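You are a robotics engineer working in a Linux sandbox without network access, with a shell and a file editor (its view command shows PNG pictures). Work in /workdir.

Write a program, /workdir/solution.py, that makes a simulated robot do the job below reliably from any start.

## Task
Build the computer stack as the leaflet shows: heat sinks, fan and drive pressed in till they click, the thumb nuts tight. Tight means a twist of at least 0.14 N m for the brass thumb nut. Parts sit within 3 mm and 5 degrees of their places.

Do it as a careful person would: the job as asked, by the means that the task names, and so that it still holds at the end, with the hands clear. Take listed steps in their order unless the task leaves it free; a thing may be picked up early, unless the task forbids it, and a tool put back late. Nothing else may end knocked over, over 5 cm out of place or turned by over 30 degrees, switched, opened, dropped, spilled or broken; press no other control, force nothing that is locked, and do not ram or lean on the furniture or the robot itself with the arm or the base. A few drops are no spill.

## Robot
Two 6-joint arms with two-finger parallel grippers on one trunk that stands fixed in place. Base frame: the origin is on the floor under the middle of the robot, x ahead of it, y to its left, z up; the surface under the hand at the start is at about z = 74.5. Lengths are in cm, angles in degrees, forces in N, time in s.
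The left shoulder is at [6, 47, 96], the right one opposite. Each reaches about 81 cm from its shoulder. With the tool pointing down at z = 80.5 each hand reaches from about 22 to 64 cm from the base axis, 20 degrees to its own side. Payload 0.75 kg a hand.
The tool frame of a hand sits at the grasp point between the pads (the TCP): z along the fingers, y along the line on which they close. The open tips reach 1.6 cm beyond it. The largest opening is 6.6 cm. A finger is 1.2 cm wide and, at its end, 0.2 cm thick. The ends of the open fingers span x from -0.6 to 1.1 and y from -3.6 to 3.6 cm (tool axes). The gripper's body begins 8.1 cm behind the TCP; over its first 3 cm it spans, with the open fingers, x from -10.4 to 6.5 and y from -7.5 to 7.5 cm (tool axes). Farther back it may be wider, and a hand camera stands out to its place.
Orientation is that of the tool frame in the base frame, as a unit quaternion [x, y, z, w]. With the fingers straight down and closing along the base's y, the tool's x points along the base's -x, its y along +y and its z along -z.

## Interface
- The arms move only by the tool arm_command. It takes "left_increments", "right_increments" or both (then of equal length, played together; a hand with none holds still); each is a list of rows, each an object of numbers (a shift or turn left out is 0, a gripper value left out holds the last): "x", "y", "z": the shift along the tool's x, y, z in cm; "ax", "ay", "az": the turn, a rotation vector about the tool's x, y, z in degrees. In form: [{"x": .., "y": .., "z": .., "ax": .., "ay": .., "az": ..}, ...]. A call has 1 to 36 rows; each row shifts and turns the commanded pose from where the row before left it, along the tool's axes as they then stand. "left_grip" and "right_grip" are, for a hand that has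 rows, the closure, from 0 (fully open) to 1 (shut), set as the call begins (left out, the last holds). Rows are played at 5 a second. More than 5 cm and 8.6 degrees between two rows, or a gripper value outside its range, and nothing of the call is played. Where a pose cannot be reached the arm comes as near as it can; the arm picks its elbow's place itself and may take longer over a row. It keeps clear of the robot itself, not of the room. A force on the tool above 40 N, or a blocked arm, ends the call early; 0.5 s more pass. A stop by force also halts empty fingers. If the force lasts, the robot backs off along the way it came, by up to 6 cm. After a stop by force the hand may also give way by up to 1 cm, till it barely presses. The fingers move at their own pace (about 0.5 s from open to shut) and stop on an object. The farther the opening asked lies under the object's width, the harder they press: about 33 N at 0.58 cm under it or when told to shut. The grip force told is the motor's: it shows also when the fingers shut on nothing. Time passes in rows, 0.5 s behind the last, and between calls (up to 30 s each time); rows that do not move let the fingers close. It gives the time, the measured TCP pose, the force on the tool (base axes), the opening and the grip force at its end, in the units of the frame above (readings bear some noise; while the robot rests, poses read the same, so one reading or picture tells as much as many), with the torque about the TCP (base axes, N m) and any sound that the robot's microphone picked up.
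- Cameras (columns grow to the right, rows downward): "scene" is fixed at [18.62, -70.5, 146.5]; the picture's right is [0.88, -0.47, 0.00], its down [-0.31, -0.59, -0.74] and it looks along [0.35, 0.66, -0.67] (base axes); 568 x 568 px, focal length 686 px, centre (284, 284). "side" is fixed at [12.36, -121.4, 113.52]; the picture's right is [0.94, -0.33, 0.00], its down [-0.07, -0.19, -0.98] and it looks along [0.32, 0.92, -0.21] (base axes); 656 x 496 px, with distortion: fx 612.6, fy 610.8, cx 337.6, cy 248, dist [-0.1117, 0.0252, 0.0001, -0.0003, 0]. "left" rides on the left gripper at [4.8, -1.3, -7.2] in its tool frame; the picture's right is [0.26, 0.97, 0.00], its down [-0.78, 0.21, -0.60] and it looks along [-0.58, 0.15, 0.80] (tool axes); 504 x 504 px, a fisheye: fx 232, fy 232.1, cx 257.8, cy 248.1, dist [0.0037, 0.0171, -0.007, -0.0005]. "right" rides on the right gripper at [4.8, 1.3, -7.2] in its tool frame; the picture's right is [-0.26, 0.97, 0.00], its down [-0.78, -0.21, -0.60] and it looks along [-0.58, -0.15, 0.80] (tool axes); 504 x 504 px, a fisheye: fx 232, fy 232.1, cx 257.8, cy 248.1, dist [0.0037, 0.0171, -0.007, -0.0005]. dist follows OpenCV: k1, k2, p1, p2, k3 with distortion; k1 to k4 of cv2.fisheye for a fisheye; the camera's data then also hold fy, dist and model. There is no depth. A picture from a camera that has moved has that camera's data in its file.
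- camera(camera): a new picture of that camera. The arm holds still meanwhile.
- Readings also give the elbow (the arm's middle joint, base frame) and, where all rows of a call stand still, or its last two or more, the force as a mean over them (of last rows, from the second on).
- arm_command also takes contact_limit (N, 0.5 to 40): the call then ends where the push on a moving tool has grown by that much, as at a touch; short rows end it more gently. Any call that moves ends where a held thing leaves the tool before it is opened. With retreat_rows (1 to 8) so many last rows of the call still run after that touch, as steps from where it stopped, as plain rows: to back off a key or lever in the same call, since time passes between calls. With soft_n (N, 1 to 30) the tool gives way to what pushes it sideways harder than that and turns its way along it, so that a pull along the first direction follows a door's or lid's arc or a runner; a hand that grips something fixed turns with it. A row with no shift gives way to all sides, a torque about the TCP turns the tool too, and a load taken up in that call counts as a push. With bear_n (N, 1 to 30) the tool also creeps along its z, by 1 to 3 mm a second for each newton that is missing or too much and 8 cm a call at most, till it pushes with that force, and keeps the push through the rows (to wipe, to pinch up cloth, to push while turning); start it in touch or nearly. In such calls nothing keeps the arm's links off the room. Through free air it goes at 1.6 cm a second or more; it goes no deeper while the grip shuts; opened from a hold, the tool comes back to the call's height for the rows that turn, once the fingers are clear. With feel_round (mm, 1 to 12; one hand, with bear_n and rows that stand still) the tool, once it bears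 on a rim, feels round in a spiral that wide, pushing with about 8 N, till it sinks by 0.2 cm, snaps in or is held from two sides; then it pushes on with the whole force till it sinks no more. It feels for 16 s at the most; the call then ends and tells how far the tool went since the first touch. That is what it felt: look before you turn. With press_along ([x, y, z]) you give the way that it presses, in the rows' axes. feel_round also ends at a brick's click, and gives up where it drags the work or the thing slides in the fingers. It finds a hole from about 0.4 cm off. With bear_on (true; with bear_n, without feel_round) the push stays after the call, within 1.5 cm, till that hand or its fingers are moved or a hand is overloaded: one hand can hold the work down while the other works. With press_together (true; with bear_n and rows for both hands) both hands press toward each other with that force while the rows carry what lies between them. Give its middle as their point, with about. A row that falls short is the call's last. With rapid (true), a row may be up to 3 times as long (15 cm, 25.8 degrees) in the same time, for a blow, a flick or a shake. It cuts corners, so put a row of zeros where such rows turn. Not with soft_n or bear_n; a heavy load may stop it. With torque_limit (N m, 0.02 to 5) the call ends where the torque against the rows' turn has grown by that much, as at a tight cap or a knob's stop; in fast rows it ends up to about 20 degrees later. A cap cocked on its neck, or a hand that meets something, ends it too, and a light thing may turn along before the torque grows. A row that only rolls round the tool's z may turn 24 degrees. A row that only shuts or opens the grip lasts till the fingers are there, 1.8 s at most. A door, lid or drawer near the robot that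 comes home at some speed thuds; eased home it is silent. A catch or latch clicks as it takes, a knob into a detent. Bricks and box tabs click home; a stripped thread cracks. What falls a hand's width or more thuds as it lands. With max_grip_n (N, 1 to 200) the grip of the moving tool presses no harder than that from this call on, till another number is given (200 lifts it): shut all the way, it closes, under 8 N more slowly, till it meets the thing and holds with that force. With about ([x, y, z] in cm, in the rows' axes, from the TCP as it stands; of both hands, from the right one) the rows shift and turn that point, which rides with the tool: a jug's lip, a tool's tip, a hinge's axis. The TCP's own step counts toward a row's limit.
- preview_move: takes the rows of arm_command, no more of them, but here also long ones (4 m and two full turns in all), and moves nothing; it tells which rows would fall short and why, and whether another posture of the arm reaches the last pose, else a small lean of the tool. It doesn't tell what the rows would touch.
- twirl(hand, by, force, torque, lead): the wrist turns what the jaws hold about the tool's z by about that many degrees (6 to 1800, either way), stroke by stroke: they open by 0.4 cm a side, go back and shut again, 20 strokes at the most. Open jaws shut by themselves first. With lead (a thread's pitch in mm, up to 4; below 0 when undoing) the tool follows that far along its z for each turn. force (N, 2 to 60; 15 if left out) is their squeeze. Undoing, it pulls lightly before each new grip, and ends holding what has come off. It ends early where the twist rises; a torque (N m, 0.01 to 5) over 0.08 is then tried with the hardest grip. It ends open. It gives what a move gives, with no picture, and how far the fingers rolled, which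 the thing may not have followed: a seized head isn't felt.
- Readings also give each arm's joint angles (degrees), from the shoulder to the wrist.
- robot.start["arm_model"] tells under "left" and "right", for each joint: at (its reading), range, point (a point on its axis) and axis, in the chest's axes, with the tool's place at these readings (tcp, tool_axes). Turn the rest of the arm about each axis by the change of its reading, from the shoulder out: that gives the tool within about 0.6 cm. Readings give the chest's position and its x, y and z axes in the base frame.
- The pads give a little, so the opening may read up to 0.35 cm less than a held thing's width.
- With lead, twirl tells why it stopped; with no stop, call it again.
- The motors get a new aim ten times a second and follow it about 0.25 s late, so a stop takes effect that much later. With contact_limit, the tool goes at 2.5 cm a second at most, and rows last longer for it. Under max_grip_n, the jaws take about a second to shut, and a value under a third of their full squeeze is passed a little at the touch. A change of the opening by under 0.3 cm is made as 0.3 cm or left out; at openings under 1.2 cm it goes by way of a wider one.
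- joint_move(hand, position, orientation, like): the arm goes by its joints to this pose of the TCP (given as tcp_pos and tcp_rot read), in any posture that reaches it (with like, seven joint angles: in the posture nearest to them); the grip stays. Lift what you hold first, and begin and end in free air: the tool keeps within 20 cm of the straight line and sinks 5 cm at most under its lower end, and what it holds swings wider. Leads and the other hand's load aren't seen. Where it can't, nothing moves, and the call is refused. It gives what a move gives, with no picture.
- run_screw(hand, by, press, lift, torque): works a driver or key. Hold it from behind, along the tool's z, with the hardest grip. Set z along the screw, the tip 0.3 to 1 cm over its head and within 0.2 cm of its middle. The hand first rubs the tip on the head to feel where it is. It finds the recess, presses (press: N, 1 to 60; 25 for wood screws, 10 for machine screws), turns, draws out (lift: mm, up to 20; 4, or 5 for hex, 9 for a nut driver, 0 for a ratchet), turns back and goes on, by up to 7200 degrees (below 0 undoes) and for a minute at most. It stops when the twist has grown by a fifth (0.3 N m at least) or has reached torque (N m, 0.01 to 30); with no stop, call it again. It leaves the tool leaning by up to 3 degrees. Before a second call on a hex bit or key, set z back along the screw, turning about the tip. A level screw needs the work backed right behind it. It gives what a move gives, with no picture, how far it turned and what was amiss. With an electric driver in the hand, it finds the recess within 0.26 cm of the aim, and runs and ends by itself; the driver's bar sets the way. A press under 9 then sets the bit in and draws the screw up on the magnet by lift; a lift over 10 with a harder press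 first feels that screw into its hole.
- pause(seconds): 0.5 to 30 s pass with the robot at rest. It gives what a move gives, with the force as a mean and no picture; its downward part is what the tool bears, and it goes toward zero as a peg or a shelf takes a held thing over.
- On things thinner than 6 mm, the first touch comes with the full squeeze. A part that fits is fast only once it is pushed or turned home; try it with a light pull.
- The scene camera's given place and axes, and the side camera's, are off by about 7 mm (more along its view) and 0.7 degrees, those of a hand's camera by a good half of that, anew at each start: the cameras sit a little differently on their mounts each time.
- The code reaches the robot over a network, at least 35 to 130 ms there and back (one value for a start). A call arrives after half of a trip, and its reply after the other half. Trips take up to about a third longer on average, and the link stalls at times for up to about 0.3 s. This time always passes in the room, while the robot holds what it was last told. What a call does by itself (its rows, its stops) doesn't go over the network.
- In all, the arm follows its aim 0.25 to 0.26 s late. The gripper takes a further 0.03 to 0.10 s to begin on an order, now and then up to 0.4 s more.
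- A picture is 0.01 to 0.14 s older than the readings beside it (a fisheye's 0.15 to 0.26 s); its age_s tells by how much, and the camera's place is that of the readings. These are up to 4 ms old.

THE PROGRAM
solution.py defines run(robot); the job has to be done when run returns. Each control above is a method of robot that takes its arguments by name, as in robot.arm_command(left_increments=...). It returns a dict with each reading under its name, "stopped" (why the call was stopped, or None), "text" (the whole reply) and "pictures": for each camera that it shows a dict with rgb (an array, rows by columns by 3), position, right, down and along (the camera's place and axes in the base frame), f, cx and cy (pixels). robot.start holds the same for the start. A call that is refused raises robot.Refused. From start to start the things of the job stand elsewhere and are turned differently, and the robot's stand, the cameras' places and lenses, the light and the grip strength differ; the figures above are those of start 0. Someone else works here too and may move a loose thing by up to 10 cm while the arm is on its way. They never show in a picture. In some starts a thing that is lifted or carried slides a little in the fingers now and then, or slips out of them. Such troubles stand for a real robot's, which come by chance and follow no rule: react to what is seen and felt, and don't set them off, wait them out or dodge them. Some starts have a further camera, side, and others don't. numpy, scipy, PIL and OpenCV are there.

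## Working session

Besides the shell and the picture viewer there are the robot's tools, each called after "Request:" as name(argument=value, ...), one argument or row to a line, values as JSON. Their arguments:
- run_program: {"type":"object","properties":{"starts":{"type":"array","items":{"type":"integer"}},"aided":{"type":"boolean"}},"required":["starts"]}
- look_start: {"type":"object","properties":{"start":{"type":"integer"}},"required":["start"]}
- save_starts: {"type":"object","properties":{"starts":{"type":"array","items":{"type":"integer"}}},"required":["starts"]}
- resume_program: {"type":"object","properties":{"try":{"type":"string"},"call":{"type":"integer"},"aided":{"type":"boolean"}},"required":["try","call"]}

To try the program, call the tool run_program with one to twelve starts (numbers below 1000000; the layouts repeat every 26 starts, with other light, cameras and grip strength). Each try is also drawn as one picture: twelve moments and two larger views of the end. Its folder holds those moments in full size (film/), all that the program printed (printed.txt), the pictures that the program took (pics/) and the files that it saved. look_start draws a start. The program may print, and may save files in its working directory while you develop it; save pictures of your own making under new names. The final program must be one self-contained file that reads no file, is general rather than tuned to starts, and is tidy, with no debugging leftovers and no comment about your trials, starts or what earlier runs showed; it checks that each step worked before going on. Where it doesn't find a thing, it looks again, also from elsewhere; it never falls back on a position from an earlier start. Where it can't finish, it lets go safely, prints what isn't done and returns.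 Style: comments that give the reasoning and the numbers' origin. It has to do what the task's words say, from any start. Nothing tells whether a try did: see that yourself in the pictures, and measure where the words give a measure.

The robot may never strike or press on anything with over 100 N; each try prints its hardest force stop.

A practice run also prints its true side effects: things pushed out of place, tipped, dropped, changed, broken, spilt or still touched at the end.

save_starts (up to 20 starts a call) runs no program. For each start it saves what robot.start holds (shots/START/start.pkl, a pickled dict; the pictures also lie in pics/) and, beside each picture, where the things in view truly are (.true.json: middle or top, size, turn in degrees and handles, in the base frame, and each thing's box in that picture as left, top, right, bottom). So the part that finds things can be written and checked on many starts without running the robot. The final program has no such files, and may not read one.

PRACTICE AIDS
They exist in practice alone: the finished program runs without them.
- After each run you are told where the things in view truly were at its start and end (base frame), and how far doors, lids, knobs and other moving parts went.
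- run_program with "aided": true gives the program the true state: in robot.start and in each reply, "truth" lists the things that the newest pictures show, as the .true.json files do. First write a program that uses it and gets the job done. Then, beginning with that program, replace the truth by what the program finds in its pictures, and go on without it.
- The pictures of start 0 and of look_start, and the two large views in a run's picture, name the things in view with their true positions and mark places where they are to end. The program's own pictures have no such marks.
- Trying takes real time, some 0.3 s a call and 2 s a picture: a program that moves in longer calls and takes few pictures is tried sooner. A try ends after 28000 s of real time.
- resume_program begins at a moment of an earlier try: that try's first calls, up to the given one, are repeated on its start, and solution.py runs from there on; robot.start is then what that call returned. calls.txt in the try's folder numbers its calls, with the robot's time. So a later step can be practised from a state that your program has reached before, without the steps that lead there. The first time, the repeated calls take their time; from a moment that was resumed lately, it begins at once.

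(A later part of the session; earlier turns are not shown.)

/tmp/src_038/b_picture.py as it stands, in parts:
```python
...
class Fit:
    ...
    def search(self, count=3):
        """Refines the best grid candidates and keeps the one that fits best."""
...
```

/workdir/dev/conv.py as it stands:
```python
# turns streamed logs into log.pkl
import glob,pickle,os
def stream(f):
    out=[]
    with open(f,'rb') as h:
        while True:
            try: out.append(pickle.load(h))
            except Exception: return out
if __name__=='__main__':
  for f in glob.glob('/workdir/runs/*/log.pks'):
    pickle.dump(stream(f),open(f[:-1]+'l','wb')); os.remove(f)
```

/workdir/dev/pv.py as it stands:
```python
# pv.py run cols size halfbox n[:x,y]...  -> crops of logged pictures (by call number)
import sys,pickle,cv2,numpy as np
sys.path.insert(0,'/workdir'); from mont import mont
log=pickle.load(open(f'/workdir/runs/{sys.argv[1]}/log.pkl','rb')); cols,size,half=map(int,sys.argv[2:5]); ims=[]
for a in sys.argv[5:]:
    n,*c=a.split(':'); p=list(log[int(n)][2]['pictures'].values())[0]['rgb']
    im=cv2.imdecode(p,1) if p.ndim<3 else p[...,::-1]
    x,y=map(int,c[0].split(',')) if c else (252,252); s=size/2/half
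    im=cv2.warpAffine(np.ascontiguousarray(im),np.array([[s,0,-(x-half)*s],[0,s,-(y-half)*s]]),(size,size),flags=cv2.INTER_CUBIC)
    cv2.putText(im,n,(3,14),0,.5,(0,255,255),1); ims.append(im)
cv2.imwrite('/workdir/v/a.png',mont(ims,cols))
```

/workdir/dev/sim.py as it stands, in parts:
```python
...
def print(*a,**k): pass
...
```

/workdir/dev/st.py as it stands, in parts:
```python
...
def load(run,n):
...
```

Request:
run_program(
  starts=[112,116,117,118,122,123,126,129,134,136,137,141],
  aided=true,
)

```text
start 112: the program ran to its end; ended at 1963 s after 1112 calls; force stops 0; side effects: none; picture: runs/040_start112/film.png
truly, at the start (base frame, cm): stack frame middle [53.2, 4.9, 78.2], turned -80.0 degrees; main board middle [39.3, 7.9, 76.2], turned -86.0 degrees; add-on board middle [45.6, 24.3, 76.2], turned -93.0 degrees; vented top panel middle [54.8, 23.9, 75.8], turned -93.0 degrees; long spacer middle [45.3, 13.2, 76.0], turned -178.0 degrees; short spacer middle [38.3, -24.4, 75.6], turned -91.0 degrees; long spacer middle [55.7, -7.4, 76.0], turned 145.0 degrees; short spacer middle [28.8, 13.3, 75.6], turned -45.0 degrees; long spacer middle [48.9, -19.4, 76.6], turned 91.0 degrees; short spacer middle [57.0, -20.6, 75.6], turned 141.0 degrees; long spacer middle [44.0, 0.8, 76.0], turned 111.0 degrees; short spacer middle [49.1, -10.4, 75.6], turned -10.0 degrees; large heat sink middle [36.3, -0.3, 75.3], turned 116.0 degrees; small heat sink middle [45.1, -5.5, 75.2], turned -77.0 degrees; small fan middle [29.6, -13.7, 75.1], turned 176.0 degrees; finned drive middle [40.4, 13.6, 75.1], turned 65.0 degrees
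truly, at the end (base frame, cm): stack frame middle [39.7, 12.3, 78.2], turned -55.0 degrees; main board middle [39.7, 12.3, 77.1], turned -55.0 degrees; add-on board middle [39.6, 12.2, 79.1], turned -55.0 degrees; vented top panel middle [39.6, 12.2, 81.1], turned 125.0 degrees; long spacer middle [34.6, 15.6, 77.1], turned 96.0 degrees; short spacer middle [38.2, 18.2, 79.8], turned 57.0 degrees; long spacer middle [44.7, 9.0, 77.1], turned 179.0 degrees; short spacer middle [34.7, 15.6, 79.8], turned 140.0 degrees; long spacer middle [41.1, 6.4, 77.1], turned 6.0 degrees; short spacer middle [44.6, 8.9, 79.8], turned -169.0 degrees; long spacer middle [38.3, 18.1, 77.1], turned -78.0 degrees; short spacer middle [41.1, 6.4, 79.8], turned -15.0 degrees; large heat sink middle [39.9, 13.7, 77.3], turned -145.0 degrees; small heat sink middle [41.7, 9.7, 77.2], turned 35.0 degrees; small fan middle [38.3, 14.1, 79.4], turned -55.0 degrees; finned drive middle [41.2, 10.0, 79.4], turned 125.0 degrees
main board: the main board was in the way
calls 1113 sim 1963 real 2596 cpu 311 mem 259

start 116: the program ran to its end; ended at 1935 s after 1103 calls; force stops 0; side effects: none; picture: runs/040_start116/film.png
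truly, at the start (base frame, cm): stack frame middle [44.7, 6.2, 78.2], turned -179.0 degrees; main board middle [32.4, 22.3, 75.4], turned 69.0 degrees; add-on board middle [52.2, 36.8, 76.2], turned -86.0 degrees; vented top panel middle [61.4, 37.5, 75.8], turned -86.0 degrees; long spacer middle [27.1, -12.4, 76.0], turned -17.0 degrees; short spacer middle [35.0, -13.3, 75.6], turned -39.0 degrees; long spacer middle [29.5, 1.3, 76.0], turned 147.0 degrees; short spacer middle [35.1, -16.8, 75.6], turned 67.0 degrees; long spacer middle [32.2, 5.5, 76.0], turned -133.0 degrees; short spacer middle [52.7, 16.6, 75.6], turned -141.0 degrees; long spacer middle [58.4, 6.7, 76.0], turned -112.0 degrees; short spacer middle [55.2, 11.2, 75.6], turned -18.0 degrees; large heat sink middle [61.9, 12.9, 75.3], turned -18.0 degrees; small heat sink middle [46.7, 17.8, 75.2], turned -37.0 degrees; small fan middle [44.6, 23.5, 75.1], turned -8.0 degrees; finned drive middle [41.4, 15.7, 75.1], turned 17.0 degrees
truly, at the end (base frame, cm): stack frame middle [39.7, 13.5, 78.2], turned 133.0 degrees; main board middle [39.7, 13.4, 77.1], turned 133.0 degrees; add-on board middle [39.7, 13.6, 79.1], turned 133.0 degrees; vented top panel middle [39.8, 13.5, 81.1], turned 133.0 degrees; long spacer middle [41.9, 7.9, 77.1], turned -18.0 degrees; short spacer middle [37.5, 19.1, 79.8], turned 144.0 degrees; long spacer middle [37.6, 19.0, 77.1], turned -108.0 degrees; short spacer middle [41.9, 7.9, 79.8], turned 78.0 degrees; long spacer middle [45.1, 10.8, 77.1], turned 149.0 degrees; short spacer middle [45.1, 10.9, 79.8], turned 21.0 degrees; long spacer middle [34.3, 16.1, 77.1], turned 82.0 degrees; short spacer middle [34.3, 16.1, 79.8], turned 161.0 degrees;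 large heat sink middle [39.7, 12.0, 77.3], turned -136.0 degrees; small heat sink middle [37.4, 15.6, 77.2], turned -137.0 degrees; small fan middle [41.3, 11.9, 79.4], turned -47.0 degrees; finned drive middle [37.9, 15.5, 79.4], turned 133.0 degrees
add-on board: the add-on board slipped out of the fingers
short spacer: the short spacer has slid in the fingers
thumb nut: the thumb nut slipped out of the fingers
thumb nut: the thumb nut isn't where it was
thumb nut: the thumb nut has slid in the fingers
calls 1104 sim 1935 real 2433 cpu 299 mem 263

start 117: the program ran to its end; ended at 1907 s after 1054 calls; force stops 0; side effects: none; picture: runs/040_start117/film.png
truly, at the start (base frame, cm): stack frame middle [50.1, 7.3, 78.2], turned 82.0 degrees; main board middle [33.5, 17.7, 75.4], turned -91.0 degrees; add-on board middle [41.6, 30.5, 76.2], turned -99.0 degrees; vented top panel middle [50.7, 29.0, 75.8], turned -99.0 degrees; long spacer middle [49.6, -15.6, 76.6], turned 110.0 degrees; short spacer middle [66.5, -10.9, 75.6], turned -65.0 degrees; long spacer middle [29.2, -22.2, 76.0], turned 30.0 degrees; short spacer middle [42.7, -9.3, 75.6], turned 112.0 degrees; long spacer middle [40.6, -13.2, 76.0], turned -73.0 degrees; short spacer middle [34.6, -19.5, 75.6], turned 115.0 degrees; long spacer middle [58.5, 3.3, 76.0], turned -133.0 degrees; short spacer middle [37.0, -24.7, 75.6], turned 178.0 degrees; large heat sink middle [62.3, -9.1, 75.3], turned -7.0 degrees; small heat sink middle [57.6, -4.5, 75.2], turned 132.0 degrees; small fan middle [64.8, 7.5, 75.1], turned -74.0 degrees; finned drive middle [43.2, 19.0, 75.1], turned 88.0 degrees
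truly, at the end (base frame, cm): stack frame middle [43.4, 12.2, 78.2], turned 49.0 degrees; main board middle [43.4, 12.2, 77.1], turned 49.0 degrees; add-on board middle [43.4, 12.2, 79.1], turned 49.0 degrees; vented top panel middle [43.4, 12.1, 81.1], turned -131.0 degrees; long spacer middle [48.7, 14.9, 77.1], turned -156.0 degrees; short spacer middle [45.5, 17.9, 79.8], turned -15.0 degrees; long spacer middle [38.1, 9.4, 77.1], turned -56.0 degrees; short spacer middle [48.8, 15.0, 79.8], turned -164.0 degrees; long spacer middle [41.4, 6.5, 77.1], turned -97.0 degrees; short spacer middle [41.4, 6.5, 79.8], turned 80.0 degrees; long spacer middle [45.4, 17.9, 77.1], turned -39.0 degrees; short spacer middle [38.1, 9.4, 79.8], turned 108.0 degrees; large heat sink middle [42.0, 12.1, 77.3], turned -131.0 degrees; small heat sink middle [45.4, 14.7, 77.2], turned 49.0 degrees; small fan middle [41.9, 10.4, 79.4], turned -131.0 degrees; finned drive middle [45.2, 14.2, 79.4], turned -131.0 degrees
calls 1055 sim 1906 real 2318 cpu 267 mem 262

start 118: the program ran to its end; ended at 1992 s after 1107 calls; force stops 0; side effects: none; picture: runs/040_start118/film.png
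truly, at the start (base frame, cm): stack frame middle [36.7, 8.0, 78.2], turned 105.0 degrees; main board middle [28.2, 28.1, 76.8], turned 0.0 degrees; add-on board middle [39.9, 31.1, 76.2], turned -89.0 degrees; vented top panel middle [49.1, 31.2, 75.8], turned -89.0 degrees; long spacer middle [53.9, -0.1, 76.0], turned -70.0 degrees; short spacer middle [37.4, -3.0, 75.6], turned 22.0 degrees; long spacer middle [27.5, 8.1, 76.0], turned 164.0 degrees; short spacer middle [61.7, -22.3, 75.6], turned -85.0 degrees; long spacer middle [49.3, -0.3, 76.0], turned 105.0 degrees; short spacer middle [37.4, -10.1, 75.6], turned 119.0 degrees; long spacer middle [38.8, -29.0, 76.0], turned -36.0 degrees; short spacer middle [44.8, -16.5, 76.2], turned 132.0 degrees; large heat sink middle [32.3, -18.5, 75.3], turned 138.0 degrees; small heat sink middle [25.6, -27.4, 75.2], turned 108.0 degrees; small fan middle [53.3, 5.4, 75.1], turned -170.0 degrees; finned drive middle [52.5, 17.0, 75.1], turned 20.0 degrees
truly, at the end (base frame, cm): stack frame middle [36.3, 8.3, 78.2], turned 87.0 degrees; main board middle [36.3, 8.2, 77.1], turned 87.0 degrees; add-on board middle [36.3, 8.2, 79.1], turned 88.0 degrees; vented top panel middle [36.3, 8.2, 81.1], turned -93.0 degrees; long spacer middle [34.4, 13.9, 77.1], turned 104.0 degrees; short spacer middle [38.2, 2.6, 79.8], turned -2.0 degrees; long spacer middle [38.2, 2.6, 77.1], turned -93.0 degrees; short spacer middle [34.4, 14.0, 79.8], turned 104.0 degrees; long spacer middle [33.9, 2.8, 77.1], turned 102.0 degrees; short spacer middle [33.8, 2.8, 79.8], turned 96.0 degrees; long spacer middle [38.8, 13.8, 77.1], turned 111.0 degrees; short spacer middle [38.8, 13.7, 79.8], turned -94.0 degrees; large heat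 sink middle [35.3, 7.3, 77.3], turned -3.0 degrees; small heat sink middle [36.3, 11.4, 77.2], turned 87.0 degrees; small fan middle [36.2, 5.9, 79.4], turned 178.0 degrees; finned drive middle [36.5, 10.9, 79.4], turned -92.0 degrees
short spacer: the short spacer isn't where it was
calls 1108 sim 1992 real 2340 cpu 258 mem 268

start 122: the program ran to its end; ended at 2246 s after 1195 calls; force stops 0; side effects: none; picture: runs/040_start122/film.png
truly, at the start (base frame, cm): stack frame middle [56.0, 0.8, 78.2], turned -80.0 degrees; main board middle [54.8, 18.6, 76.0], turned 93.0 degrees; add-on board middle [39.2, 18.6, 76.2], turned -90.0 degrees; vented top panel middle [48.4, 18.5, 75.8], turned -90.0 degrees; long spacer middle [42.1, -7.8, 76.0], turned 125.0 degrees; short spacer middle [58.1, -18.4, 75.6], turned 65.0 degrees; long spacer middle [34.2, -13.9, 76.0], turned 82.0 degrees; short spacer middle [37.7, -19.8, 75.6], turned -129.0 degrees; long spacer middle [60.1, -21.9, 76.0], turned 121.0 degrees; short spacer middle [36.3, -10.4, 75.6], turned 87.0 degrees; long spacer middle [44.8, 3.4, 76.0], turned 60.0 degrees; short spacer middle [46.4, -21.6, 76.2], turned 24.0 degrees; large heat sink middle [34.7, -27.7, 75.3], turned 60.0 degrees; small heat sink middle [49.2, -32.6, 75.2], turned 90.0 degrees; small fan middle [29.9, -6.9, 75.1], turned 175.0 degrees; finned drive middle [41.2, -1.5, 75.1], turned -130.0 degrees
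truly, at the end (base frame, cm): stack frame middle [33.9, 3.9, 78.2], turned -167.0 degrees; main board middle [33.8, 3.9, 77.1], turned -167.0 degrees; add-on board middle [33.9, 3.9, 79.1], turned -167.0 degrees; vented top panel middle [33.8, 3.9, 81.1], turned -167.0 degrees; long spacer middle [38.8, 7.3, 77.1], turned -99.0 degrees; short spacer middle [39.8, 3.1, 79.8], turned 138.0 degrees; long spacer middle [39.8, 3.1, 77.1], turned 162.0 degrees; short spacer middle [28.9, 0.6, 79.8], turned -175.0 degrees; long spacer middle [29.0, 0.5, 77.1], turned 89.0 degrees; short spacer middle [38.8, 7.4, 79.8], turned -167.0 degrees; long spacer middle [27.9, 4.8, 77.1], turned 150.0 degrees; short spacer middle [27.9, 4.8, 79.8], turned -67.0 degrees; large heat sink middle [35.0, 3.2, 77.3], turned -77.0 degrees; small heat sink middle [30.8, 3.0, 77.2], turned -167.0 degrees; small fan middle [36.1, 4.5, 79.4], turned -77.0 degrees; finned drive middle [31.3, 3.3, 79.4], turned 13.0 degrees
calls 1196 sim 2246 real 2705 cpu 368 mem 269

start 123: the program ran to its end; ended at 2129 s after 1133 calls; force stops 0; side effects: none; picture: runs/040_start123/film.png
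truly, at the start (base frame, cm): stack frame middle [41.2, 17.3, 78.2], turned -126.0 degrees; main board middle [47.7, 30.5, 76.4], turned -2.0 degrees; add-on board middle [40.0, 43.5, 76.2], turned -85.0 degrees; vented top panel middle [49.2, 44.4, 75.8], turned -85.0 degrees; long spacer middle [48.9, -3.6, 76.6], turned 79.0 degrees; short spacer middle [54.7, -7.2, 75.2], turned -81.0 degrees; long spacer middle [38.9, -5.0, 76.0], turned -164.0 degrees; short spacer middle [32.7, -13.4, 75.6], turned -136.0 degrees; long spacer middle [56.9, -11.9, 76.0], turned -126.0 degrees; short spacer middle [56.0, 16.4, 75.6], turned -80.0 degrees; long spacer middle [37.2, -0.1, 76.0], turned 83.0 degrees; short spacer middle [55.0, 21.8, 75.6], turned 91.0 degrees; large heat sink middle [33.1, 29.1, 75.3], turned 30.0 degrees; small heat sink middle [28.9, -13.8, 75.2], turned -48.0 degrees; small fan middle [55.5, 29.5, 75.1], turned 44.0 degrees; finned drive middle [45.5, 31.6, 75.1], turned -79.0 degrees
truly, at the end (base frame, cm): stack frame middle [40.1, 19.0, 78.2], turned -160.0 degrees; main board middle [40.1, 19.0, 77.1], turned -160.0 degrees; add-on board middle [40.2, 18.9, 79.1], turned -160.0 degrees; vented top panel middle [40.1, 18.9, 81.1], turned -160.0 degrees; long spacer middle [46.1, 18.9, 77.1], turned 144.0 degrees; short spacer middle [35.6, 15.0, 79.8], turned 20.0 degrees; long spacer middle [34.1, 19.0, 77.1], turned 74.0 degrees; short spacer middle [46.1, 18.9, 79.8], turned -84.0 degrees; long spacer middle [35.7, 15.0, 77.1], turned -166.0 degrees; short spacer middle [34.1, 19.1, 79.8], turned 22.0 degrees; long spacer middle [44.5, 23.0, 77.1], turned 180.0 degrees; short spacer middle [44.6, 23.0, 79.8], turned -130.0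 degrees; large heat sink middle [41.4, 18.4, 77.3], turned 110.0 degrees; small heat sink middle [37.1, 17.7, 77.2], turned 20.0 degrees; small fan middle [42.3, 19.8, 79.4], turned -70.0 degrees; finned drive middle [37.6, 18.0, 79.4], turned -160.0 degrees
add-on board: the add-on board slipped out of the fingers
drive: the drive slipped out of the fingers
short spacer: the short spacer couldn't be taken upright
thumb nut: the frame isn't where it was
thumb nut: the frame isn't where it was
calls 1134 sim 2129 real 2681 cpu 331 mem 276

start 126: the program ran to its end; ended at 1226 s after 517 calls; force stops 0; side effects: none; picture: runs/040_start126/film.png
truly, at the start (base frame, cm): stack frame middle [52.5, 15.8, 78.2], turned -114.0 degrees; main board middle [39.0, 43.2, 76.2], turned 97.0 degrees; add-on board middle [50.7, 37.6, 76.2], turned -94.0 degrees; vented top panel middle [59.9, 36.9, 75.8], turned -94.0 degrees; long spacer middle [41.3, -24.5, 76.0], turned 154.0 degrees; short spacer middle [28.6, 5.3, 75.6], turned 75.0 degrees; long spacer middle [47.2, -5.3, 76.6], turned 41.0 degrees; short spacer middle [33.8, -25.8, 75.6], turned 26.0 degrees; long spacer middle [49.0, 4.1, 76.0], turned 75.0 degrees; short spacer middle [63.9, 2.2, 75.6], turned -162.0 degrees; long spacer middle [40.5, -21.2, 76.0], turned 78.0 degrees; short spacer middle [63.4, -14.2, 75.6], turned 143.0 degrees; large heat sink middle [40.0, 26.6, 75.3], turned -40.0 degrees; small heat sink middle [39.2, -5.5, 75.2], turned -126.0 degrees; small fan middle [41.2, 8.4, 75.1], turned 53.0 degrees; finned drive middle [59.6, 0.2, 75.1], turned -17.0 degrees
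truly, at the end (base frame, cm): stack frame middle [48.4, 20.4, 78.2], turned -147.0 degrees; main board middle [48.4, 20.3, 77.1], turned -147.0 degrees; add-on board middle [48.3, 20.3, 79.1], turned -147.0 degrees; vented top panel middle [59.9, 36.9, 75.8], turned -94.0 degrees; long spacer middle [51.9, 25.2, 77.1], turned -86.0 degrees; short spacer middle [28.6, 5.3, 75.6], turned 75.0 degrees; long spacer middle [54.2, 21.6, 77.1], turned 133.0 degrees; short spacer middle [33.8, -25.8, 75.6], turned 26.0 degrees; long spacer middle [44.9, 15.5, 77.1], turned -38.0 degrees; short spacer middle [63.9, 2.2, 75.6], turned -162.0 degrees; long spacer middle [42.5, 19.1, 77.1], turned -4.0 degrees; short spacer middle [63.4, -14.2, 75.6], turned 143.0 degrees; large heat sink middle [49.8, 20.1, 77.3], turned 33.0 degrees; small heat sink middle [45.8, 18.4, 77.2], turned 123.0 degrees; small fan middle [48.4, 19.0, 80.2], turned -177.0 degrees; finned drive middle [59.6, 0.2, 75.1], turned -17.0 degrees
large heat sink: the large heat sink isn't where it was
fan: the fan slipped out of the fingers
fan: the arm was stopped
fan: the fan can't be reached
fan: the fan can't be reached
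fan: the fan can't be reached
fan: the fan can't be reached
fan: the fan can't be reached
fan: the fan can't be reached
fan: the fan can't be reached
fan: the fan can't be reached
not done: fan, drive, short spacer, short spacer, short spacer, short spacer, top panel, thumb nut, thumb nut, thumb nut, thumb nut
calls 518 sim 1226 real 1708 cpu 325 mem 288

start 129: the program ran to its end; ended at 1948 s after 1062 calls; force stops 0; side effects: none; picture: runs/040_start129/film.png
truly, at the start (base frame, cm): stack frame middle [54.4, 6.5, 78.2], turned -68.0 degrees; main board middle [36.0, 23.7, 76.3], turned -59.0 degrees; add-on board middle [47.3, 27.5, 76.2], turned -92.0 degrees; vented top panel middle [56.5, 27.1, 75.8], turned -92.0 degrees; long spacer middle [39.6, 6.1, 76.0], turned -170.0 degrees; short spacer middle [63.3, -10.3, 75.6], turned -105.0 degrees; long spacer middle [61.8, -15.9, 76.0], turned -144.0 degrees; short spacer middle [34.0, -25.7, 75.6], turned -100.0 degrees; long spacer middle [40.0, 9.7, 76.0], turned -165.0 degrees; short spacer middle [39.6, 14.3, 75.6], turned -79.0 degrees; long spacer middle [51.4, -28.7, 76.0], turned 106.0 degrees; short spacer middle [40.0, -5.1, 75.6], turned -129.0 degrees; large heat sink middle [37.9, -21.0, 75.3], turned 59.0 degrees; small heat sink middle [49.8, -6.1, 75.2], turned 147.0 degrees; small fan middle [36.7, 40.3, 75.1], turned -62.0 degrees; finned drive middle [31.9, -0.7, 75.1], turned 179.0 degrees
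truly, at the end (base frame, cm): stack frame middle [39.5, 13.2, 78.2], turned -71.0 degrees; main board middle [39.5, 13.2, 77.1], turned -70.0 degrees; add-on board middle [39.5, 13.3, 79.1], turned -71.0 degrees; vented top panel middle [39.4, 13.2, 81.1], turned 109.0 degrees; long spacer middle [35.6, 17.8, 77.1], turned 102.0 degrees; short spacer middle [43.4, 8.7, 79.8], turned -86.0 degrees; long spacer middle [43.3, 8.6, 77.1], turned -110.0 degrees; short spacer middle [39.2, 7.2, 79.8], turned -106.0 degrees; long spacer middle [39.2, 7.2, 77.1], turned -102.0 degrees; short spacer middle [35.6, 17.8, 79.8], turned 106.0 degrees; long spacer middle [39.6, 19.3, 77.1], turned -72.0 degrees; short spacer middle [39.7, 19.2, 79.8], turned -13.0 degrees; large heat sink middle [40.1, 14.5, 77.3], turned 20.0 degrees; small heat sink middle [40.8, 10.3, 77.2], turned -70.0 degrees; small fan middle [38.7, 15.5, 79.4], turned 19.0 degrees; finned drive middle [40.4, 10.8, 79.4], turned -71.0 degrees
calls 1063 sim 1948 real 2440 cpu 308 mem 261

start 134: the program ran to its end; ended at 1917 s after 1065 calls; force stops 0; side effects: none; picture: runs/040_start134/film.png
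truly, at the start (base frame, cm): stack frame middle [51.1, 10.4, 78.2], turned 99.0 degrees; main board middle [39.9, 19.0, 76.5], turned 66.0 degrees; add-on board middle [46.3, 35.0, 76.2], turned -69.0 degrees; vented top panel middle [54.9, 38.3, 75.8], turned -69.0 degrees; long spacer middle [61.4, -17.8, 76.0], turned 40.0 degrees; short spacer middle [43.3, 5.9, 75.6], turned 62.0 degrees; long spacer middle [38.2, 6.0, 76.0], turned -27.0 degrees; short spacer middle [40.5, -21.6, 75.6], turned -61.0 degrees; long spacer middle [59.8, 12.6, 76.0], turned 85.0 degrees; short spacer middle [61.7, -23.0, 75.6], turned 85.0 degrees; long spacer middle [41.2, -16.9, 76.0], turned 42.0 degrees; short spacer middle [48.7, -24.3, 75.6], turned -96.0 degrees; large heat sink middle [29.0, -5.9, 75.3], turned 3.0 degrees; small heat sink middle [42.1, -13.3, 75.2], turned -106.0 degrees; small fan middle [37.6, 21.0, 75.1], turned -86.0 degrees; finned drive middle [37.5, 10.8, 75.1], turned -68.0 degrees
truly, at the end (base frame, cm): stack frame middle [47.8, 17.4, 78.2], turned 48.0 degrees; main board middle [47.7, 17.4, 77.1], turned 48.0 degrees; add-on board middle [47.8, 17.4, 79.1], turned 48.0 degrees; vented top panel middle [47.8, 17.4, 81.1], turned -132.0 degrees; long spacer middle [42.4, 14.7, 77.1], turned -19.0 degrees; short spacer middle [45.7, 11.8, 79.8], turned -99.0 degrees; long spacer middle [45.7, 11.8, 77.1], turned -99.0 degrees; short spacer middle [49.8, 23.1, 79.8], turned -76.0 degrees; long spacer middle [49.9, 23.0, 77.1], turned 168.0 degrees; short spacer middle [53.2, 20.1, 79.8], turned -163.0 degrees; long spacer middle [53.1, 20.2, 77.1], turned 137.0 degrees; short spacer middle [42.4, 14.7, 79.8], turned -169.0 degrees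; large heat sink middle [46.3, 17.3, 77.3], turned 138.0 degrees; small heat sink middle [49.7, 19.9, 77.2], turned -131.0 degrees; small fan middle [46.3, 15.7, 79.4], turned 138.0 degrees; finned drive middle [49.6, 19.5, 79.4], turned 48.0 degrees
short spacer: the short spacer isn't where it was
calls 1066 sim 1917 real 2463 cpu 273 mem 280

start 136: the program ran to its end; ended at 1921 s after 1049 calls; force stops 0; side effects: none; picture: runs/040_start136/film.png
truly, at the start (base frame, cm): stack frame middle [52.0, 13.4, 78.2], turned -95.0 degrees; main board middle [33.6, 24.4, 76.2], turned -135.0 degrees; add-on board middle [46.2, 30.3, 76.2], turned -88.0 degrees; vented top panel middle [55.4, 30.6, 75.8], turned -88.0 degrees; long spacer middle [60.1, 21.3, 76.0], turned -40.0 degrees; short spacer middle [59.3, -19.3, 75.6], turned 107.0 degrees; long spacer middle [64.2, 12.0, 76.0], turned -49.0 degrees; short spacer middle [29.0, 7.6, 75.6], turned -126.0 degrees; long spacer middle [58.6, -3.9, 76.0], turned -77.0 degrees; short spacer middle [66.5, -25.9, 75.6], turned 37.0 degrees; long spacer middle [40.2, -3.0, 76.0], turned 36.0 degrees; short spacer middle [46.8, -0.3, 75.6], turned 114.0 degrees; large heat sink middle [30.6, -15.1, 75.3], turned 24.0 degrees; small heat sink middle [41.9, -24.0, 75.2], turned 140.0 degrees; small fan middle [35.4, 40.9, 75.1], turned -112.0 degrees; finned drive middle [40.2, 4.3, 75.1], turned 16.0 degrees
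truly, at the end (base frame, cm): stack frame middle [39.2, 14.0, 78.2], turned -120.0 degrees; main board middle [39.2, 14.0, 77.1], turned -120.0 degrees; add-on board middle [39.2, 14.1, 79.1], turned -120.0 degrees; vented top panel middle [39.2, 14.0, 81.1], turned -120.0 degrees; long spacer middle [40.1, 19.9, 77.1], turned -156.0 degrees; short spacer middle [34.5, 10.2, 79.8], turned 47.0 degrees; long spacer middle [43.8, 17.8, 77.1], turned -33.0 degrees; short spacer middle [40.1, 20.0, 79.8], turned -122.0 degrees; long spacer middle [38.4, 8.0, 77.1], turned 166.0 degrees; short spacer middle [38.3, 8.0, 79.8], turned -6.0 degrees; long spacer middle [34.6, 10.1, 77.1], turned -50.0 degrees; short spacer middle [43.8, 17.8, 79.8], turned -171.0 degrees; large heat sink middle [40.6, 14.3, 77.3], turned -120.0 degrees; small heat sink middle [37.8, 11.1, 77.2], turned -30.0 degrees; small fan middle [40.3, 16.1, 79.4], turned -30.0 degrees; finned drive middle [37.9, 11.7, 79.4], turned -120.0 degrees
thumb nut: the frame isn't where it was
calls 1050 sim 1921 real 2330 cpu 251 mem 260

start 137: the program ran to its end; ended at 1738 s after 1034 calls; force stops 0; side effects: none; picture: runs/040_start137/film.png
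truly, at the start (base frame, cm): stack frame middle [46.5, 7.8, 78.2], turned -166.0 degrees; main board middle [44.3, 34.1, 76.5], turned -101.0 degrees; add-on board middle [57.3, 36.5, 76.2], turned -79.0 degrees; vented top panel middle [66.3, 38.3, 75.8], turned -79.0 degrees; long spacer middle [39.1, 18.4, 76.0], turned 30.0 degrees; short spacer middle [28.6, 2.3, 75.6], turned -43.0 degrees; long spacer middle [29.7, -2.3, 76.0], turned 18.0 degrees; short spacer middle [37.4, -18.3, 75.6], turned -66.0 degrees; long spacer middle [52.1, -12.8, 76.6], turned 34.0 degrees; short spacer middle [58.9, 7.2, 75.6], turned 161.0 degrees; long spacer middle [38.7, -6.4, 76.0], turned -38.0 degrees; short spacer middle [57.4, 0.8, 75.6], turned -74.0 degrees; large heat sink middle [34.9, 25.1, 75.3], turned 164.0 degrees; small heat sink middle [51.6, 17.5, 75.2], turned 35.0 degrees; small fan middle [32.9, 15.6, 75.1], turned 118.0 degrees; finned drive middle [50.1, 25.6, 75.1], turned 70.0 degrees
truly, at the end (base frame, cm): stack frame middle [43.0, 12.9, 78.2], turned -161.0 degrees; main board middle [43.1, 12.9, 77.1], turned -161.0 degrees; add-on board middle [43.0, 12.9, 79.1], turned -161.0 degrees; vented top panel middle [43.0, 12.9, 81.1], turned -161.0 degrees; long spacer middle [47.6, 16.8, 77.1], turned 139.0 degrees; short spacer middle [36.9, 13.1, 79.8], turned 110.0 degrees; long spacer middle [37.0, 13.1, 77.1], turned 141.0 degrees; short spacer middle [49.0, 12.6, 79.8], turned -2.0 degrees; long spacer middle [49.0, 12.6, 77.1], turned 83.0 degrees; short spacer middle [47.5, 16.8, 79.8], turned -12.0 degrees; long spacer middle [38.5, 9.0, 77.1], turned -125.0 degrees; short spacer middle [38.4, 9.0, 79.8], turned -160.0 degrees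; large heat sink middle [44.3, 12.2, 77.3], turned 19.0 degrees; small heat sink middle [40.1, 11.6, 77.2], turned 19.0 degrees; small fan middle [45.2, 13.7, 79.4], turned -71.0 degrees; finned drive middle [40.5, 12.0, 79.4], turned -161.0 degrees
calls 1035 sim 1738 real 2273 cpu 252 mem 258

start 141: the program ran to its end; ended at 2005 s after 1105 calls; force stops 0; side effects: none; picture: runs/040_start141/film.png
truly, at the start (base frame, cm): stack frame middle [43.3, 10.3, 78.2], turned -74.0 degrees; main board middle [25.0, 12.1, 76.7], turned -43.0 degrees; add-on board middle [38.0, 28.8, 76.2], turned -89.0 degrees; vented top panel middle [47.2, 29.0, 75.8], turned -89.0 degrees; long spacer middle [59.0, -3.6, 76.0], turned -115.0 degrees; short spacer middle [28.5, -1.1, 75.6], turned -167.0 degrees; long spacer middle [55.5, -2.0, 76.0], turned -134.0 degrees; short spacer middle [56.8, 6.4, 75.6], turned 0.0 degrees; long spacer middle [63.4, -8.9, 76.0], turned 20.0 degrees; short spacer middle [25.8, -19.1, 75.6], turned -150.0 degrees; long spacer middle [36.9, -22.9, 76.0], turned 73.0 degrees; short spacer middle [41.3, -3.4, 75.6], turned -99.0 degrees; large heat sink middle [30.4, -8.7, 75.3], turned 165.0 degrees; small heat sink middle [57.4, -25.3, 75.2], turned 75.0 degrees; small fan middle [26.8, 13.7, 75.1], turned -116.0 degrees; finned drive middle [58.2, 18.2, 75.1], turned 56.0 degrees
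truly, at the end (base frame, cm): stack frame middle [40.0, 12.9, 78.2], turned -86.0 degrees; main board middle [40.0, 12.9, 77.1], turned -86.0 degrees; add-on board middle [40.0, 12.9, 79.1], turned -86.0 degrees; vented top panel middle [40.0, 12.8, 81.1], turned -86.0 degrees; long spacer middle [42.7, 7.4, 77.1], turned -112.0 degrees; short spacer middle [37.4, 18.3, 79.8], turned 77.0 degrees; long spacer middle [38.3, 7.1, 77.1], turned -159.0 degrees; short spacer middle [42.6, 7.4, 79.8], turned -25.0 degrees; long spacer middle [41.7, 18.6, 77.1], turned 84.0 degrees; short spacer middle [38.2, 7.1, 79.8], turned 169.0 degrees; long spacer middle [37.4, 18.3, 77.1], turned -118.0 degrees; short spacer middle [41.8, 18.6, 79.8], turned 176.0 degrees; large heat sink middle [40.9, 13.9, 77.3], turned 94.0 degrees; small heat sink middle [40.5, 9.7, 77.2], turned -86.0 degrees; small fan middle [39.8, 15.2, 79.4], turned 4.0 degrees; finned drive middle [40.2, 10.2, 79.4], turned 94.0 degrees
fan: the fan isn't where it was
fan: the fan isn't where it was
calls 1106 sim 2005 real 2507 cpu 273 mem 266
```

```bash
cd /workdir && python dev/conv.py && grep -n "trouble" runs/040_start126/notes.txt | head -5; n=$(grep "fan slipped" runs/040_start126/notes.txt | head -1 | cut -d' ' -f1); awk -v n=$n '$1>=n-14 && $1<=n+28' runs/040_start126/notes.txt | grep -v " track .*True\| new [^f]" | cut -c1-170 | head -60
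```

```text
192:69 t169 trouble the large heat sink isn't where it was
556:306 t584 trouble the fan slipped out of the fingers
725:376 t777 trouble the arm was stopped
836:416 t897 trouble the fan can't be reached
910:448 t986 trouble the fan can't be reached
293 t563 move left [-0.11  0.06 -0.14] 0.00 [2.1, -1.8, -6.1] 6.60
295 t564 check add-on board sup 0.77 exp 333 sur 0 [ 0.04 -0.02 -0.08][-0.1 -0.2  0. ]
295 t564 step 8
296 t569 move left [-0.05  0.02 -0.06] 0.00 [1.0, -1.0, 2.7] 6.60
297 t569 grasp left fan [41.61  9.07 75.11] 0.08 0.17
298 t571 move left [-0.04 -0.05  0.08] 0.00 [-6.9, 6.5, 0.0] 5.20
299 t572 move left [-0.12  0.06 -0.25] 0.00 [-3.1, 3.7, 2.2] 5.20
300 t573 move left [-0.04  0.02 -0.09] 0.00 [-4.5, 4.2, 3.2] 5.20
301 t574 closed 3.87 4.00 [0.01 0.03 0.02][-0.1 -0.  -0. ] True
302 t576 move left [ 0.11 -0.08 -0.04] 0.00 [3.0, -3.6, -5.4] 3.87
303 t576 load fan sup 0.79 exp 80 sur 0 [ 0.01 -0.01  0.01][-0.3 -0.3  0.2] [0.36 0.   2.16]
303 t576 seat fan 0.38
304 t582 call arm_command stopped in row 26 (left hand): the held thing left the tool; the commanded pose is now the measured one stopped in row 26 (left hand): the held 
304 t582 move left [-1.35 -2.   -0.32] 0.00 [-0.8, 0.3, 0.5] 0.00
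305 t584 move left [-0.03 -0.03 -0.22] 0.00 [4.4, -1.8, -5.1] 0.00
306 t584 trouble the fan slipped out of the fingers
307 t587 move left [-0.12  0.1  -0.02] 0.00 [10.3, -6.7, -3.5] 6.60
308 t587 new fan sup 0.36 exp 100 sur 16 0.48 31.07 [54.48 37.74 75.18]
309 t594 move left [0.13 0.   0.07] 0.00 [-9.2, 5.0, 0.0] 6.60
312 t606 move left [ 0.05 -0.11 -0.09] 0.00 [-4.0, 1.9, -0.1] 6.60
315 t617 move left [-0.14  0.19 -0.16] 0.00 [7.8, -8.5, -1.1] 6.60
317 t621 move left [-0.1  -0.08  0.15] 0.00 [8.2, -2.9, 0.6] 6.60
319 t623 move left [-0.01  0.14  0.13] 0.00 [-7.2, 1.7, -1.9] 6.60
321 t624 move left [ 0.22 -0.04  0.08] 0.00 [-8.9, 1.4, -0.8] 6.60
323 t628 move left [ 0.11 -0.15 -0.02] 0.00 [-11.6, 8.8, -3.0] 6.60
325 t630 move left [-0.02 -0.11 -0.37] 0.00 [10.3, -10.4, -0.4] 6.60
327 t634 move left [-0.2  -0.13 -0.13] 0.00 [5.8, -1.6, 1.5] 6.60
328 t638 move right [ 0.12 -0.08 -0.13] 0.00 [-6.2, -9.7, -3.5] 6.60
330 t640 move right [0.15 0.08 0.18] 0.00 [5.8, 4.8, 0.2] 6.60
332 t642 move right [-0.14 -0.04 -0.09] 0.00 [-8.3, -7.0, -2.8] 6.60
334 t644 move right [0.09 0.02 0.22] 0.00 [-8.8, -6.4, -0.7] 6.60
```

```bash
cd /workdir && awk '$1>=336 && $1<=420' runs/040_start126/notes.txt | grep "fan\|stopped" | cut -c1-170 | head -30; python - <<'E'
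import pickle
L=pickle.load(open('runs/040_start126/log.pkl','rb'))
for n in (308,311,314): print(n,L[n][0],[t for t in L[n][2].get('truth',[]) if 'fan' in t['name']])
print([n for n,e in enumerate(L) if e[0]=='camera' and 305<n<380])
E
python dev/pv.py 040_start126 3 420 130 308 311 314
```

```text
337 t646 new fan sup 0.38 exp 100 sur 25 0.00 -35.63 [52.01 15.39 73.81]
370 t741 new fan sup 0.58 exp 108 sur 16 0.55 20.93 [55.19 37.63 76.43]
376 t777 trouble the arm was stopped
399 t811 new fan sup 0.39 exp 100 sur 15 0.00 -43.79 [50.58 15.98 74.89]
399 t811 new fan sup 0.60 exp 108 sur 3 0.80 33.24 [55.61 37.77 76.48]
399 t811 ring fan 0.40
399 t811 nudged fan sup 0.56 exp 108 sur 2 [ 0.11  0.18 -0.88][-0.2  0.   0.1]
399 t811 track fan sup 0.56 exp 108 sur 2 True
399 t811 track fan sup 0.28 exp 108 sur 0 False
402 t844 track fan sup 0.28 exp 99 sur 5 False
404 t851 track fan sup 0.13 exp 108 sur 8 False
409 t875 nudged fan sup 0.81 exp 43 sur 16 [-0.2  -1.42 -1.95][-0.1 -0.  -0. ]
409 t875 track fan sup 0.81 exp 43 sur 16 True
411 t877 track fan sup 0.16 exp 93 sur 9 False
411 t877 new fan sup 0.38 exp 100 sur 8 0.00 -30.08 [49.55 14.41 75.01]
411 t877 new fan sup 0.58 exp 108 sur 7 0.74 32.38 [54.79 37.88 76.5 ]
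413 t885 nudged fan sup 0.63 exp 55 sur 1 [-0.57  0.13 -0.48][0.1 0.  0. ]
413 t885 track fan sup 0.63 exp 55 sur 1 True
416 t897 track fan sup 0.64 exp 53 sur 10 True
416 t897 trouble the fan can't be reached
308 camera [{'name': 'small fan', 'centre': [48.4, 19.0, 80.2], 'size': [4.0, 4.0, 1.2], 'yaw': -177.0, 'tilt': 0, 'foot_top_z': [79.6, 80.8]}]
311 arm_command [{'name': 'small fan', 'centre': [48.4, 19.0, 80.2], 'size': [4.0, 4.0, 1.2], 'yaw': -177.0, 'tilt': 0, 'foot_top_z': [79.6, 80.8]}]
314 arm_command [{'name': 'small fan', 'centre': [48.4, 19.0, 80.2], 'size': [4.0, 4.0, 1.2], 'yaw': -177.0, 'tilt': 0, 'foot_top_z': [79.6, 80.8]}]
[308, 310, 313, 316, 318, 320, 322, 324, 326, 329, 331, 333, 335, 337, 340, 342, 345, 347, 349, 351, 353, 355, 357, 359, 362, 364, 366, 368, 370, 373, 378]Traceback (most recent call last):
  File "/workdir/dev/pv.py", line 6, in <module>
    n,*c=a.split(':'); p=list(log[int(n)][2]['pictures'].values())[0]['rgb']
                         ~~~~~~~~~~~~~~~~~~~~~~~~~~~~~~~~~~~~~~~~~^^^
IndexError: list index out of range
```

View /workdir/v/a.png

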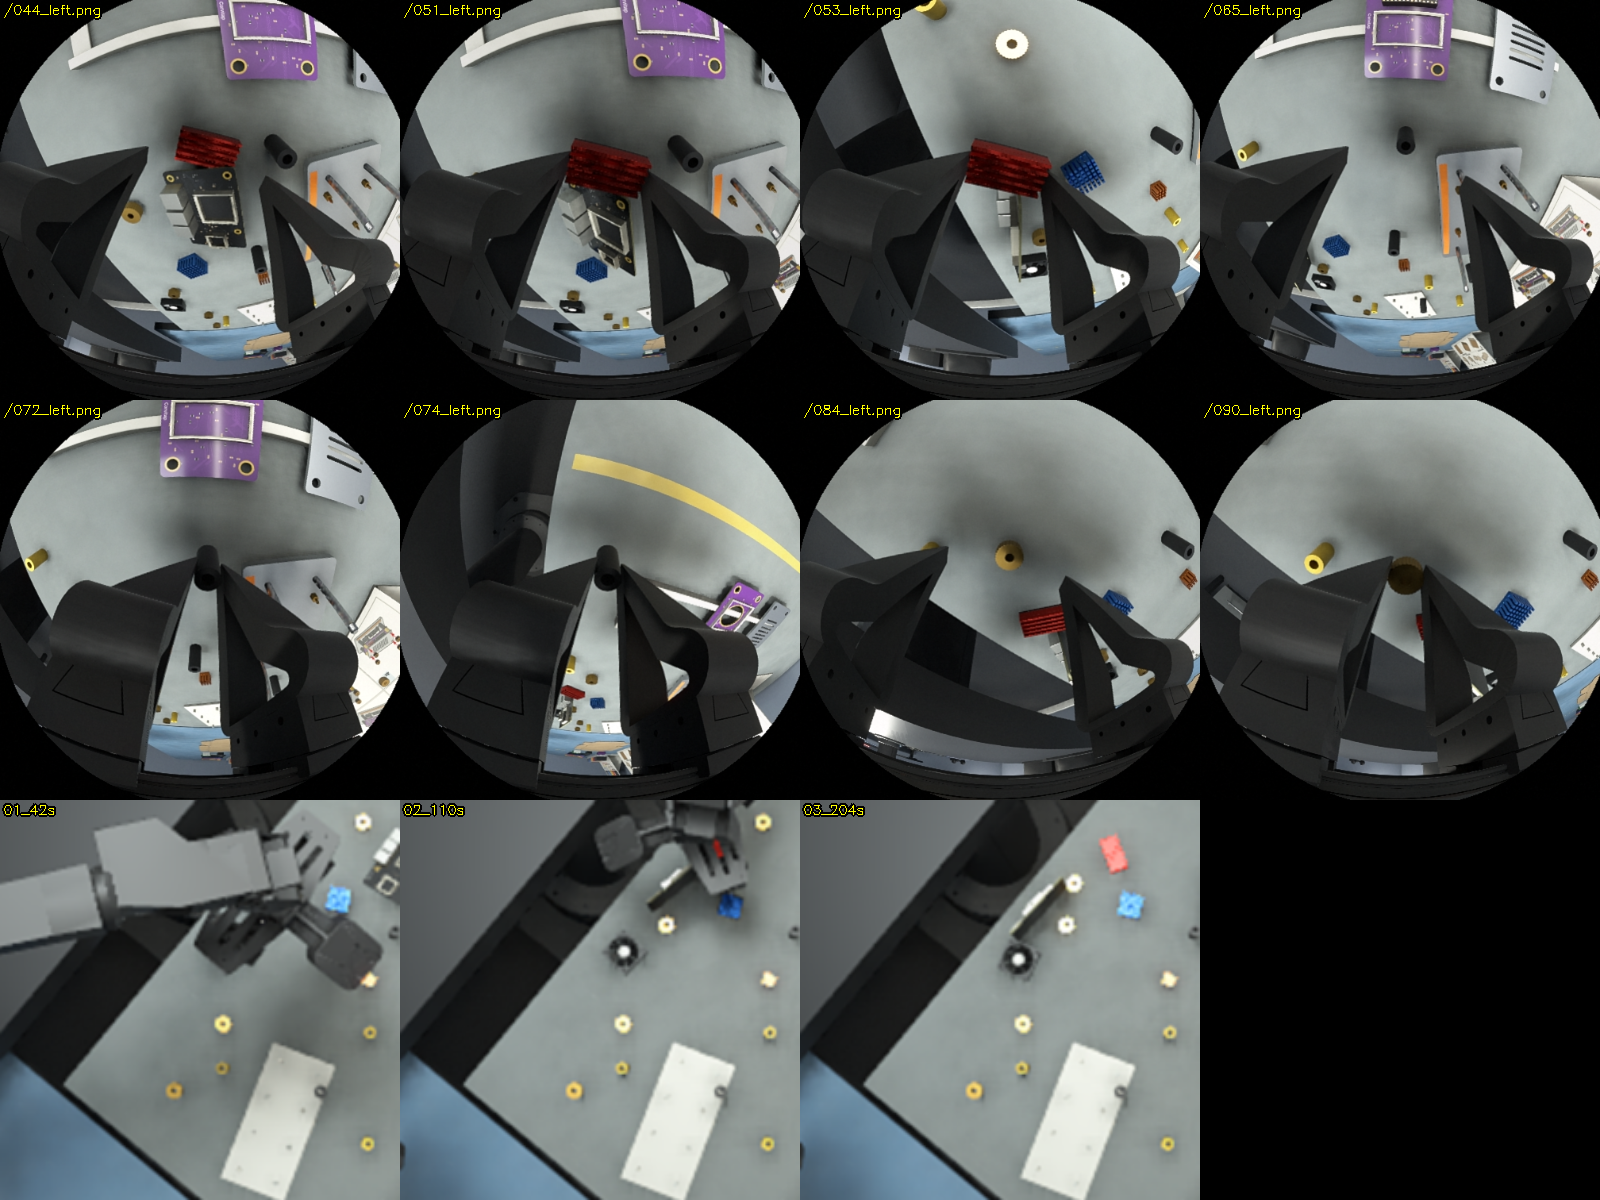

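```bash
cd /workdir && python dev/pv.py 040_start126 3 420 170 308 310 313; python - <<'E'
import glob,re
for f in sorted(glob.glob('/workdir/runs/0[234]*/notes.txt')):
    L=open(f).read().split('\n')
    for i,l in enumerate(L):
        if 'held thing left' in l and not any('DROP' in x for x in L[max(0,i-3):i+3]):
            m=re.search(r'row (\d+)',l); k=[x for x in L[i:i+6] if 'slipped' in x]; mv=[x for x in L[i:i+2] if ' move ' in x]
            print(f.split('/')[3],l.split()[0],l.split()[1],'row',m[1],k and k[0].split('trouble the ')[1].split(' slipped')[0],mv and mv[0].split('[')[1].split(']')[0])
E
```

```text
020_start48 848 t1414 row 7 [] []
021_start30 374 t649 row 9 fan -5.81  3.48 -0.1 
021_start45 627 t1069 row 13 [] []
021_start45 632 t1076 row 6 [] []
021_start45 951 t1718 row 8 [] []
021_start45 975 t1763 row 6 [] []
023_start45 650 t1087 row 29 [] -0.01 -0.   -0.  
026_start45 928 t1518 row 1 thumb nut -0.01 -0.01  0.01
027_start52 1053 t1752 row 10 thumb nut []
027_start58 615 t1028 row 8 top panel 11.96 14.83 -0.57
029_start68 956 t1644 row 13 thumb nut []
033_start74 54 t140 row 5 main board 0.22 0.06 0.23
034_start74 60 t163 row 5 main board  5.89 -0.07 -7.47
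034_start81 296 t536 row 12 add-on board  0.45 17.29 -0.51
034_start82 681 t1220 row 1 thumb nut  0.01 -0.   -0.  
034_start84 915 t1550 row 6 thumb nut  6.81 -6.47 -0.73
034_start87 737 t1260 row 11 thumb nut []
036_start99 688 t1154 row 9 top panel -0.01  0.19 -0.15
036_start99 794 t1341 row 11 thumb nut []
038_start105 1088 t1994 row 12 thumb nut  1.07 -9.56 -0.67
038_start105 1178 t2234 row 5 thumb nut -0.03 -0.09  0.04
040_start116 278 t508 row 25 add-on board  0.02 -0.13  0.15
040_start116 654 t1124 row 6 thumb nut -0.03 -0.4   0.11
040_start123 305 t624 row 5 add-on board 0.15 0.07 0.09
040_start123 396 t815 row 5 drive 0.26 0.02 0.18
040_start126 304 t582 row 26 fan -1.35 -2.   -0.32
```

View /workdir/v/a.png

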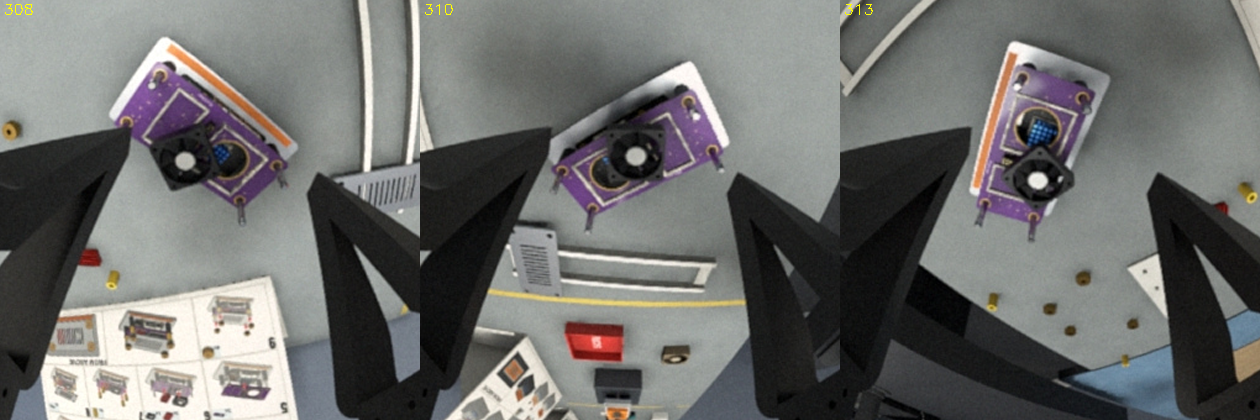

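```bash
cd /workdir && for r in 123 136; do echo == $r; for n in $(grep "trouble the frame isn" runs/040_start$r/notes.txt | cut -d' ' -f1); do awk -v n=$n '$1>=n-5 && $1<=n+3' runs/040_start$r/notes.txt | grep "frame\|check\|step" | cut -c1-150; echo; done; done; echo == 141; grep "fan" runs/040_start141/notes.txt | cut -c1-150 | head -40
```

```text
== 123
1008 t1868 track frame sup 0.75 exp 230 sur 6 True
1011 t1880 track frame sup 0.39 exp 401 sur 2 False
1011 t1880 trouble the frame isn't where it was
1013 t1890 track frame sup 0.70 exp 452 sur 2 True

1031 t1922 track frame sup 0.77 exp 231 sur 4 True
1034 t1934 track frame sup 0.42 exp 380 sur 2 False
1034 t1934 trouble the frame isn't where it was
1036 t1944 track frame sup 0.72 exp 454 sur 2 True

== 136
660 t1207 track frame sup 0.08 exp 276 sur 12 False
662 t1216 track frame sup 0.10 exp 464 sur 6 False
662 t1216 trouble the frame isn't where it was
664 t1220 track frame sup 0.13 exp 715 sur 10 False
664 t1220 new frame sup 0.76 exp 600 sur 0 0.09 21.50 [41.48 14.67 74.54]
664 t1220 ring frame 0.95
665 t1220 track frame sup 0.77 exp 601 sur 1 True
665 t1220 check thumb nut sup 0.78 exp 40 sur 1 [-0.02  0.03 -0.1 ][ 0.2  0.1 -0. ]

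== 141
32 t50 new fan sup 0.33 exp 63 sur 13 0.69 26.39 [27.3  13.78 74.59]
40 t116 new fan sup 0.43 exp 88 sur 22 0.88 126.44 [29.18 12.01 75.06]
137 t348 new fan sup 0.04 exp 65 sur 5 0.60 36.19 [39.77 -4.62 74.79]
137 t348 new fan sup 0.93 exp 78 sur 2 0.96 -80.10 [26.98 13.93 74.53]
137 t348 ring fan 1.00
202 t480 track fan sup 0.88 exp 100 sur 3 True
214 t498 track fan sup 0.89 exp 100 sur 1 True
225 t523 track fan sup 0.88 exp 100 sur 0 True
242 t554 track fan sup 0.92 exp 74 sur 1 True
252 t568 track fan sup 0.92 exp 63 sur 1 True
303 t676 track fan sup 0.74 exp 51 sur 1 True
345 t747 track fan sup 0.94 exp 74 sur 1 True
355 t760 track fan sup 0.90 exp 100 sur 0 True
357 t765 track fan sup 0.07 exp 100 sur 3 False
357 t765 new fan sup 0.90 exp 89 sur 12 0.74 -82.97 [26.21 11.39 74.45]
357 t765 ring fan 1.00
357 t765 trouble the fan isn't where it was
359 t768 track fan sup 0.02 exp 100 sur 0 False
359 t768 trouble the fan isn't where it was
361 t772 new fan sup 0.89 exp 82 sur 3 0.95 -41.99 [23.88  4.37 74.27]
361 t772 ring fan 1.00
363 t777 track fan sup 0.91 exp 100 sur 0 True
363 t777 grasp left fan [23.87  4.5  75.1 ] 0.06 0.03
369 t784 load fan sup 0.89 exp 80 sur 4 [-0.14  0.03  0.  ][ 0.3 -0.3 -0.1] [0.24 0.02 2.12]
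369 t784 seat fan 3.90
371 t791 load fan sup 0.76 exp 80 sur 0 [-0.01  0.01  0.02][ 0.2 -0.2  0. ] [0.23 0.02 2.14]
374 t794 load fan sup 0.64 exp 79 sur 0 [ 0.01 -0.01 -0.  ][-0.3 -0.1 -0.2] [0.23 0.02 2.14]
378 t799 gap fan 0.03 0.30
383 t805 check fan sup 0.77 exp 84 sur 1 [-0.05 -0.07  0.1 ][ 0.2  0.4 -0.2]
```

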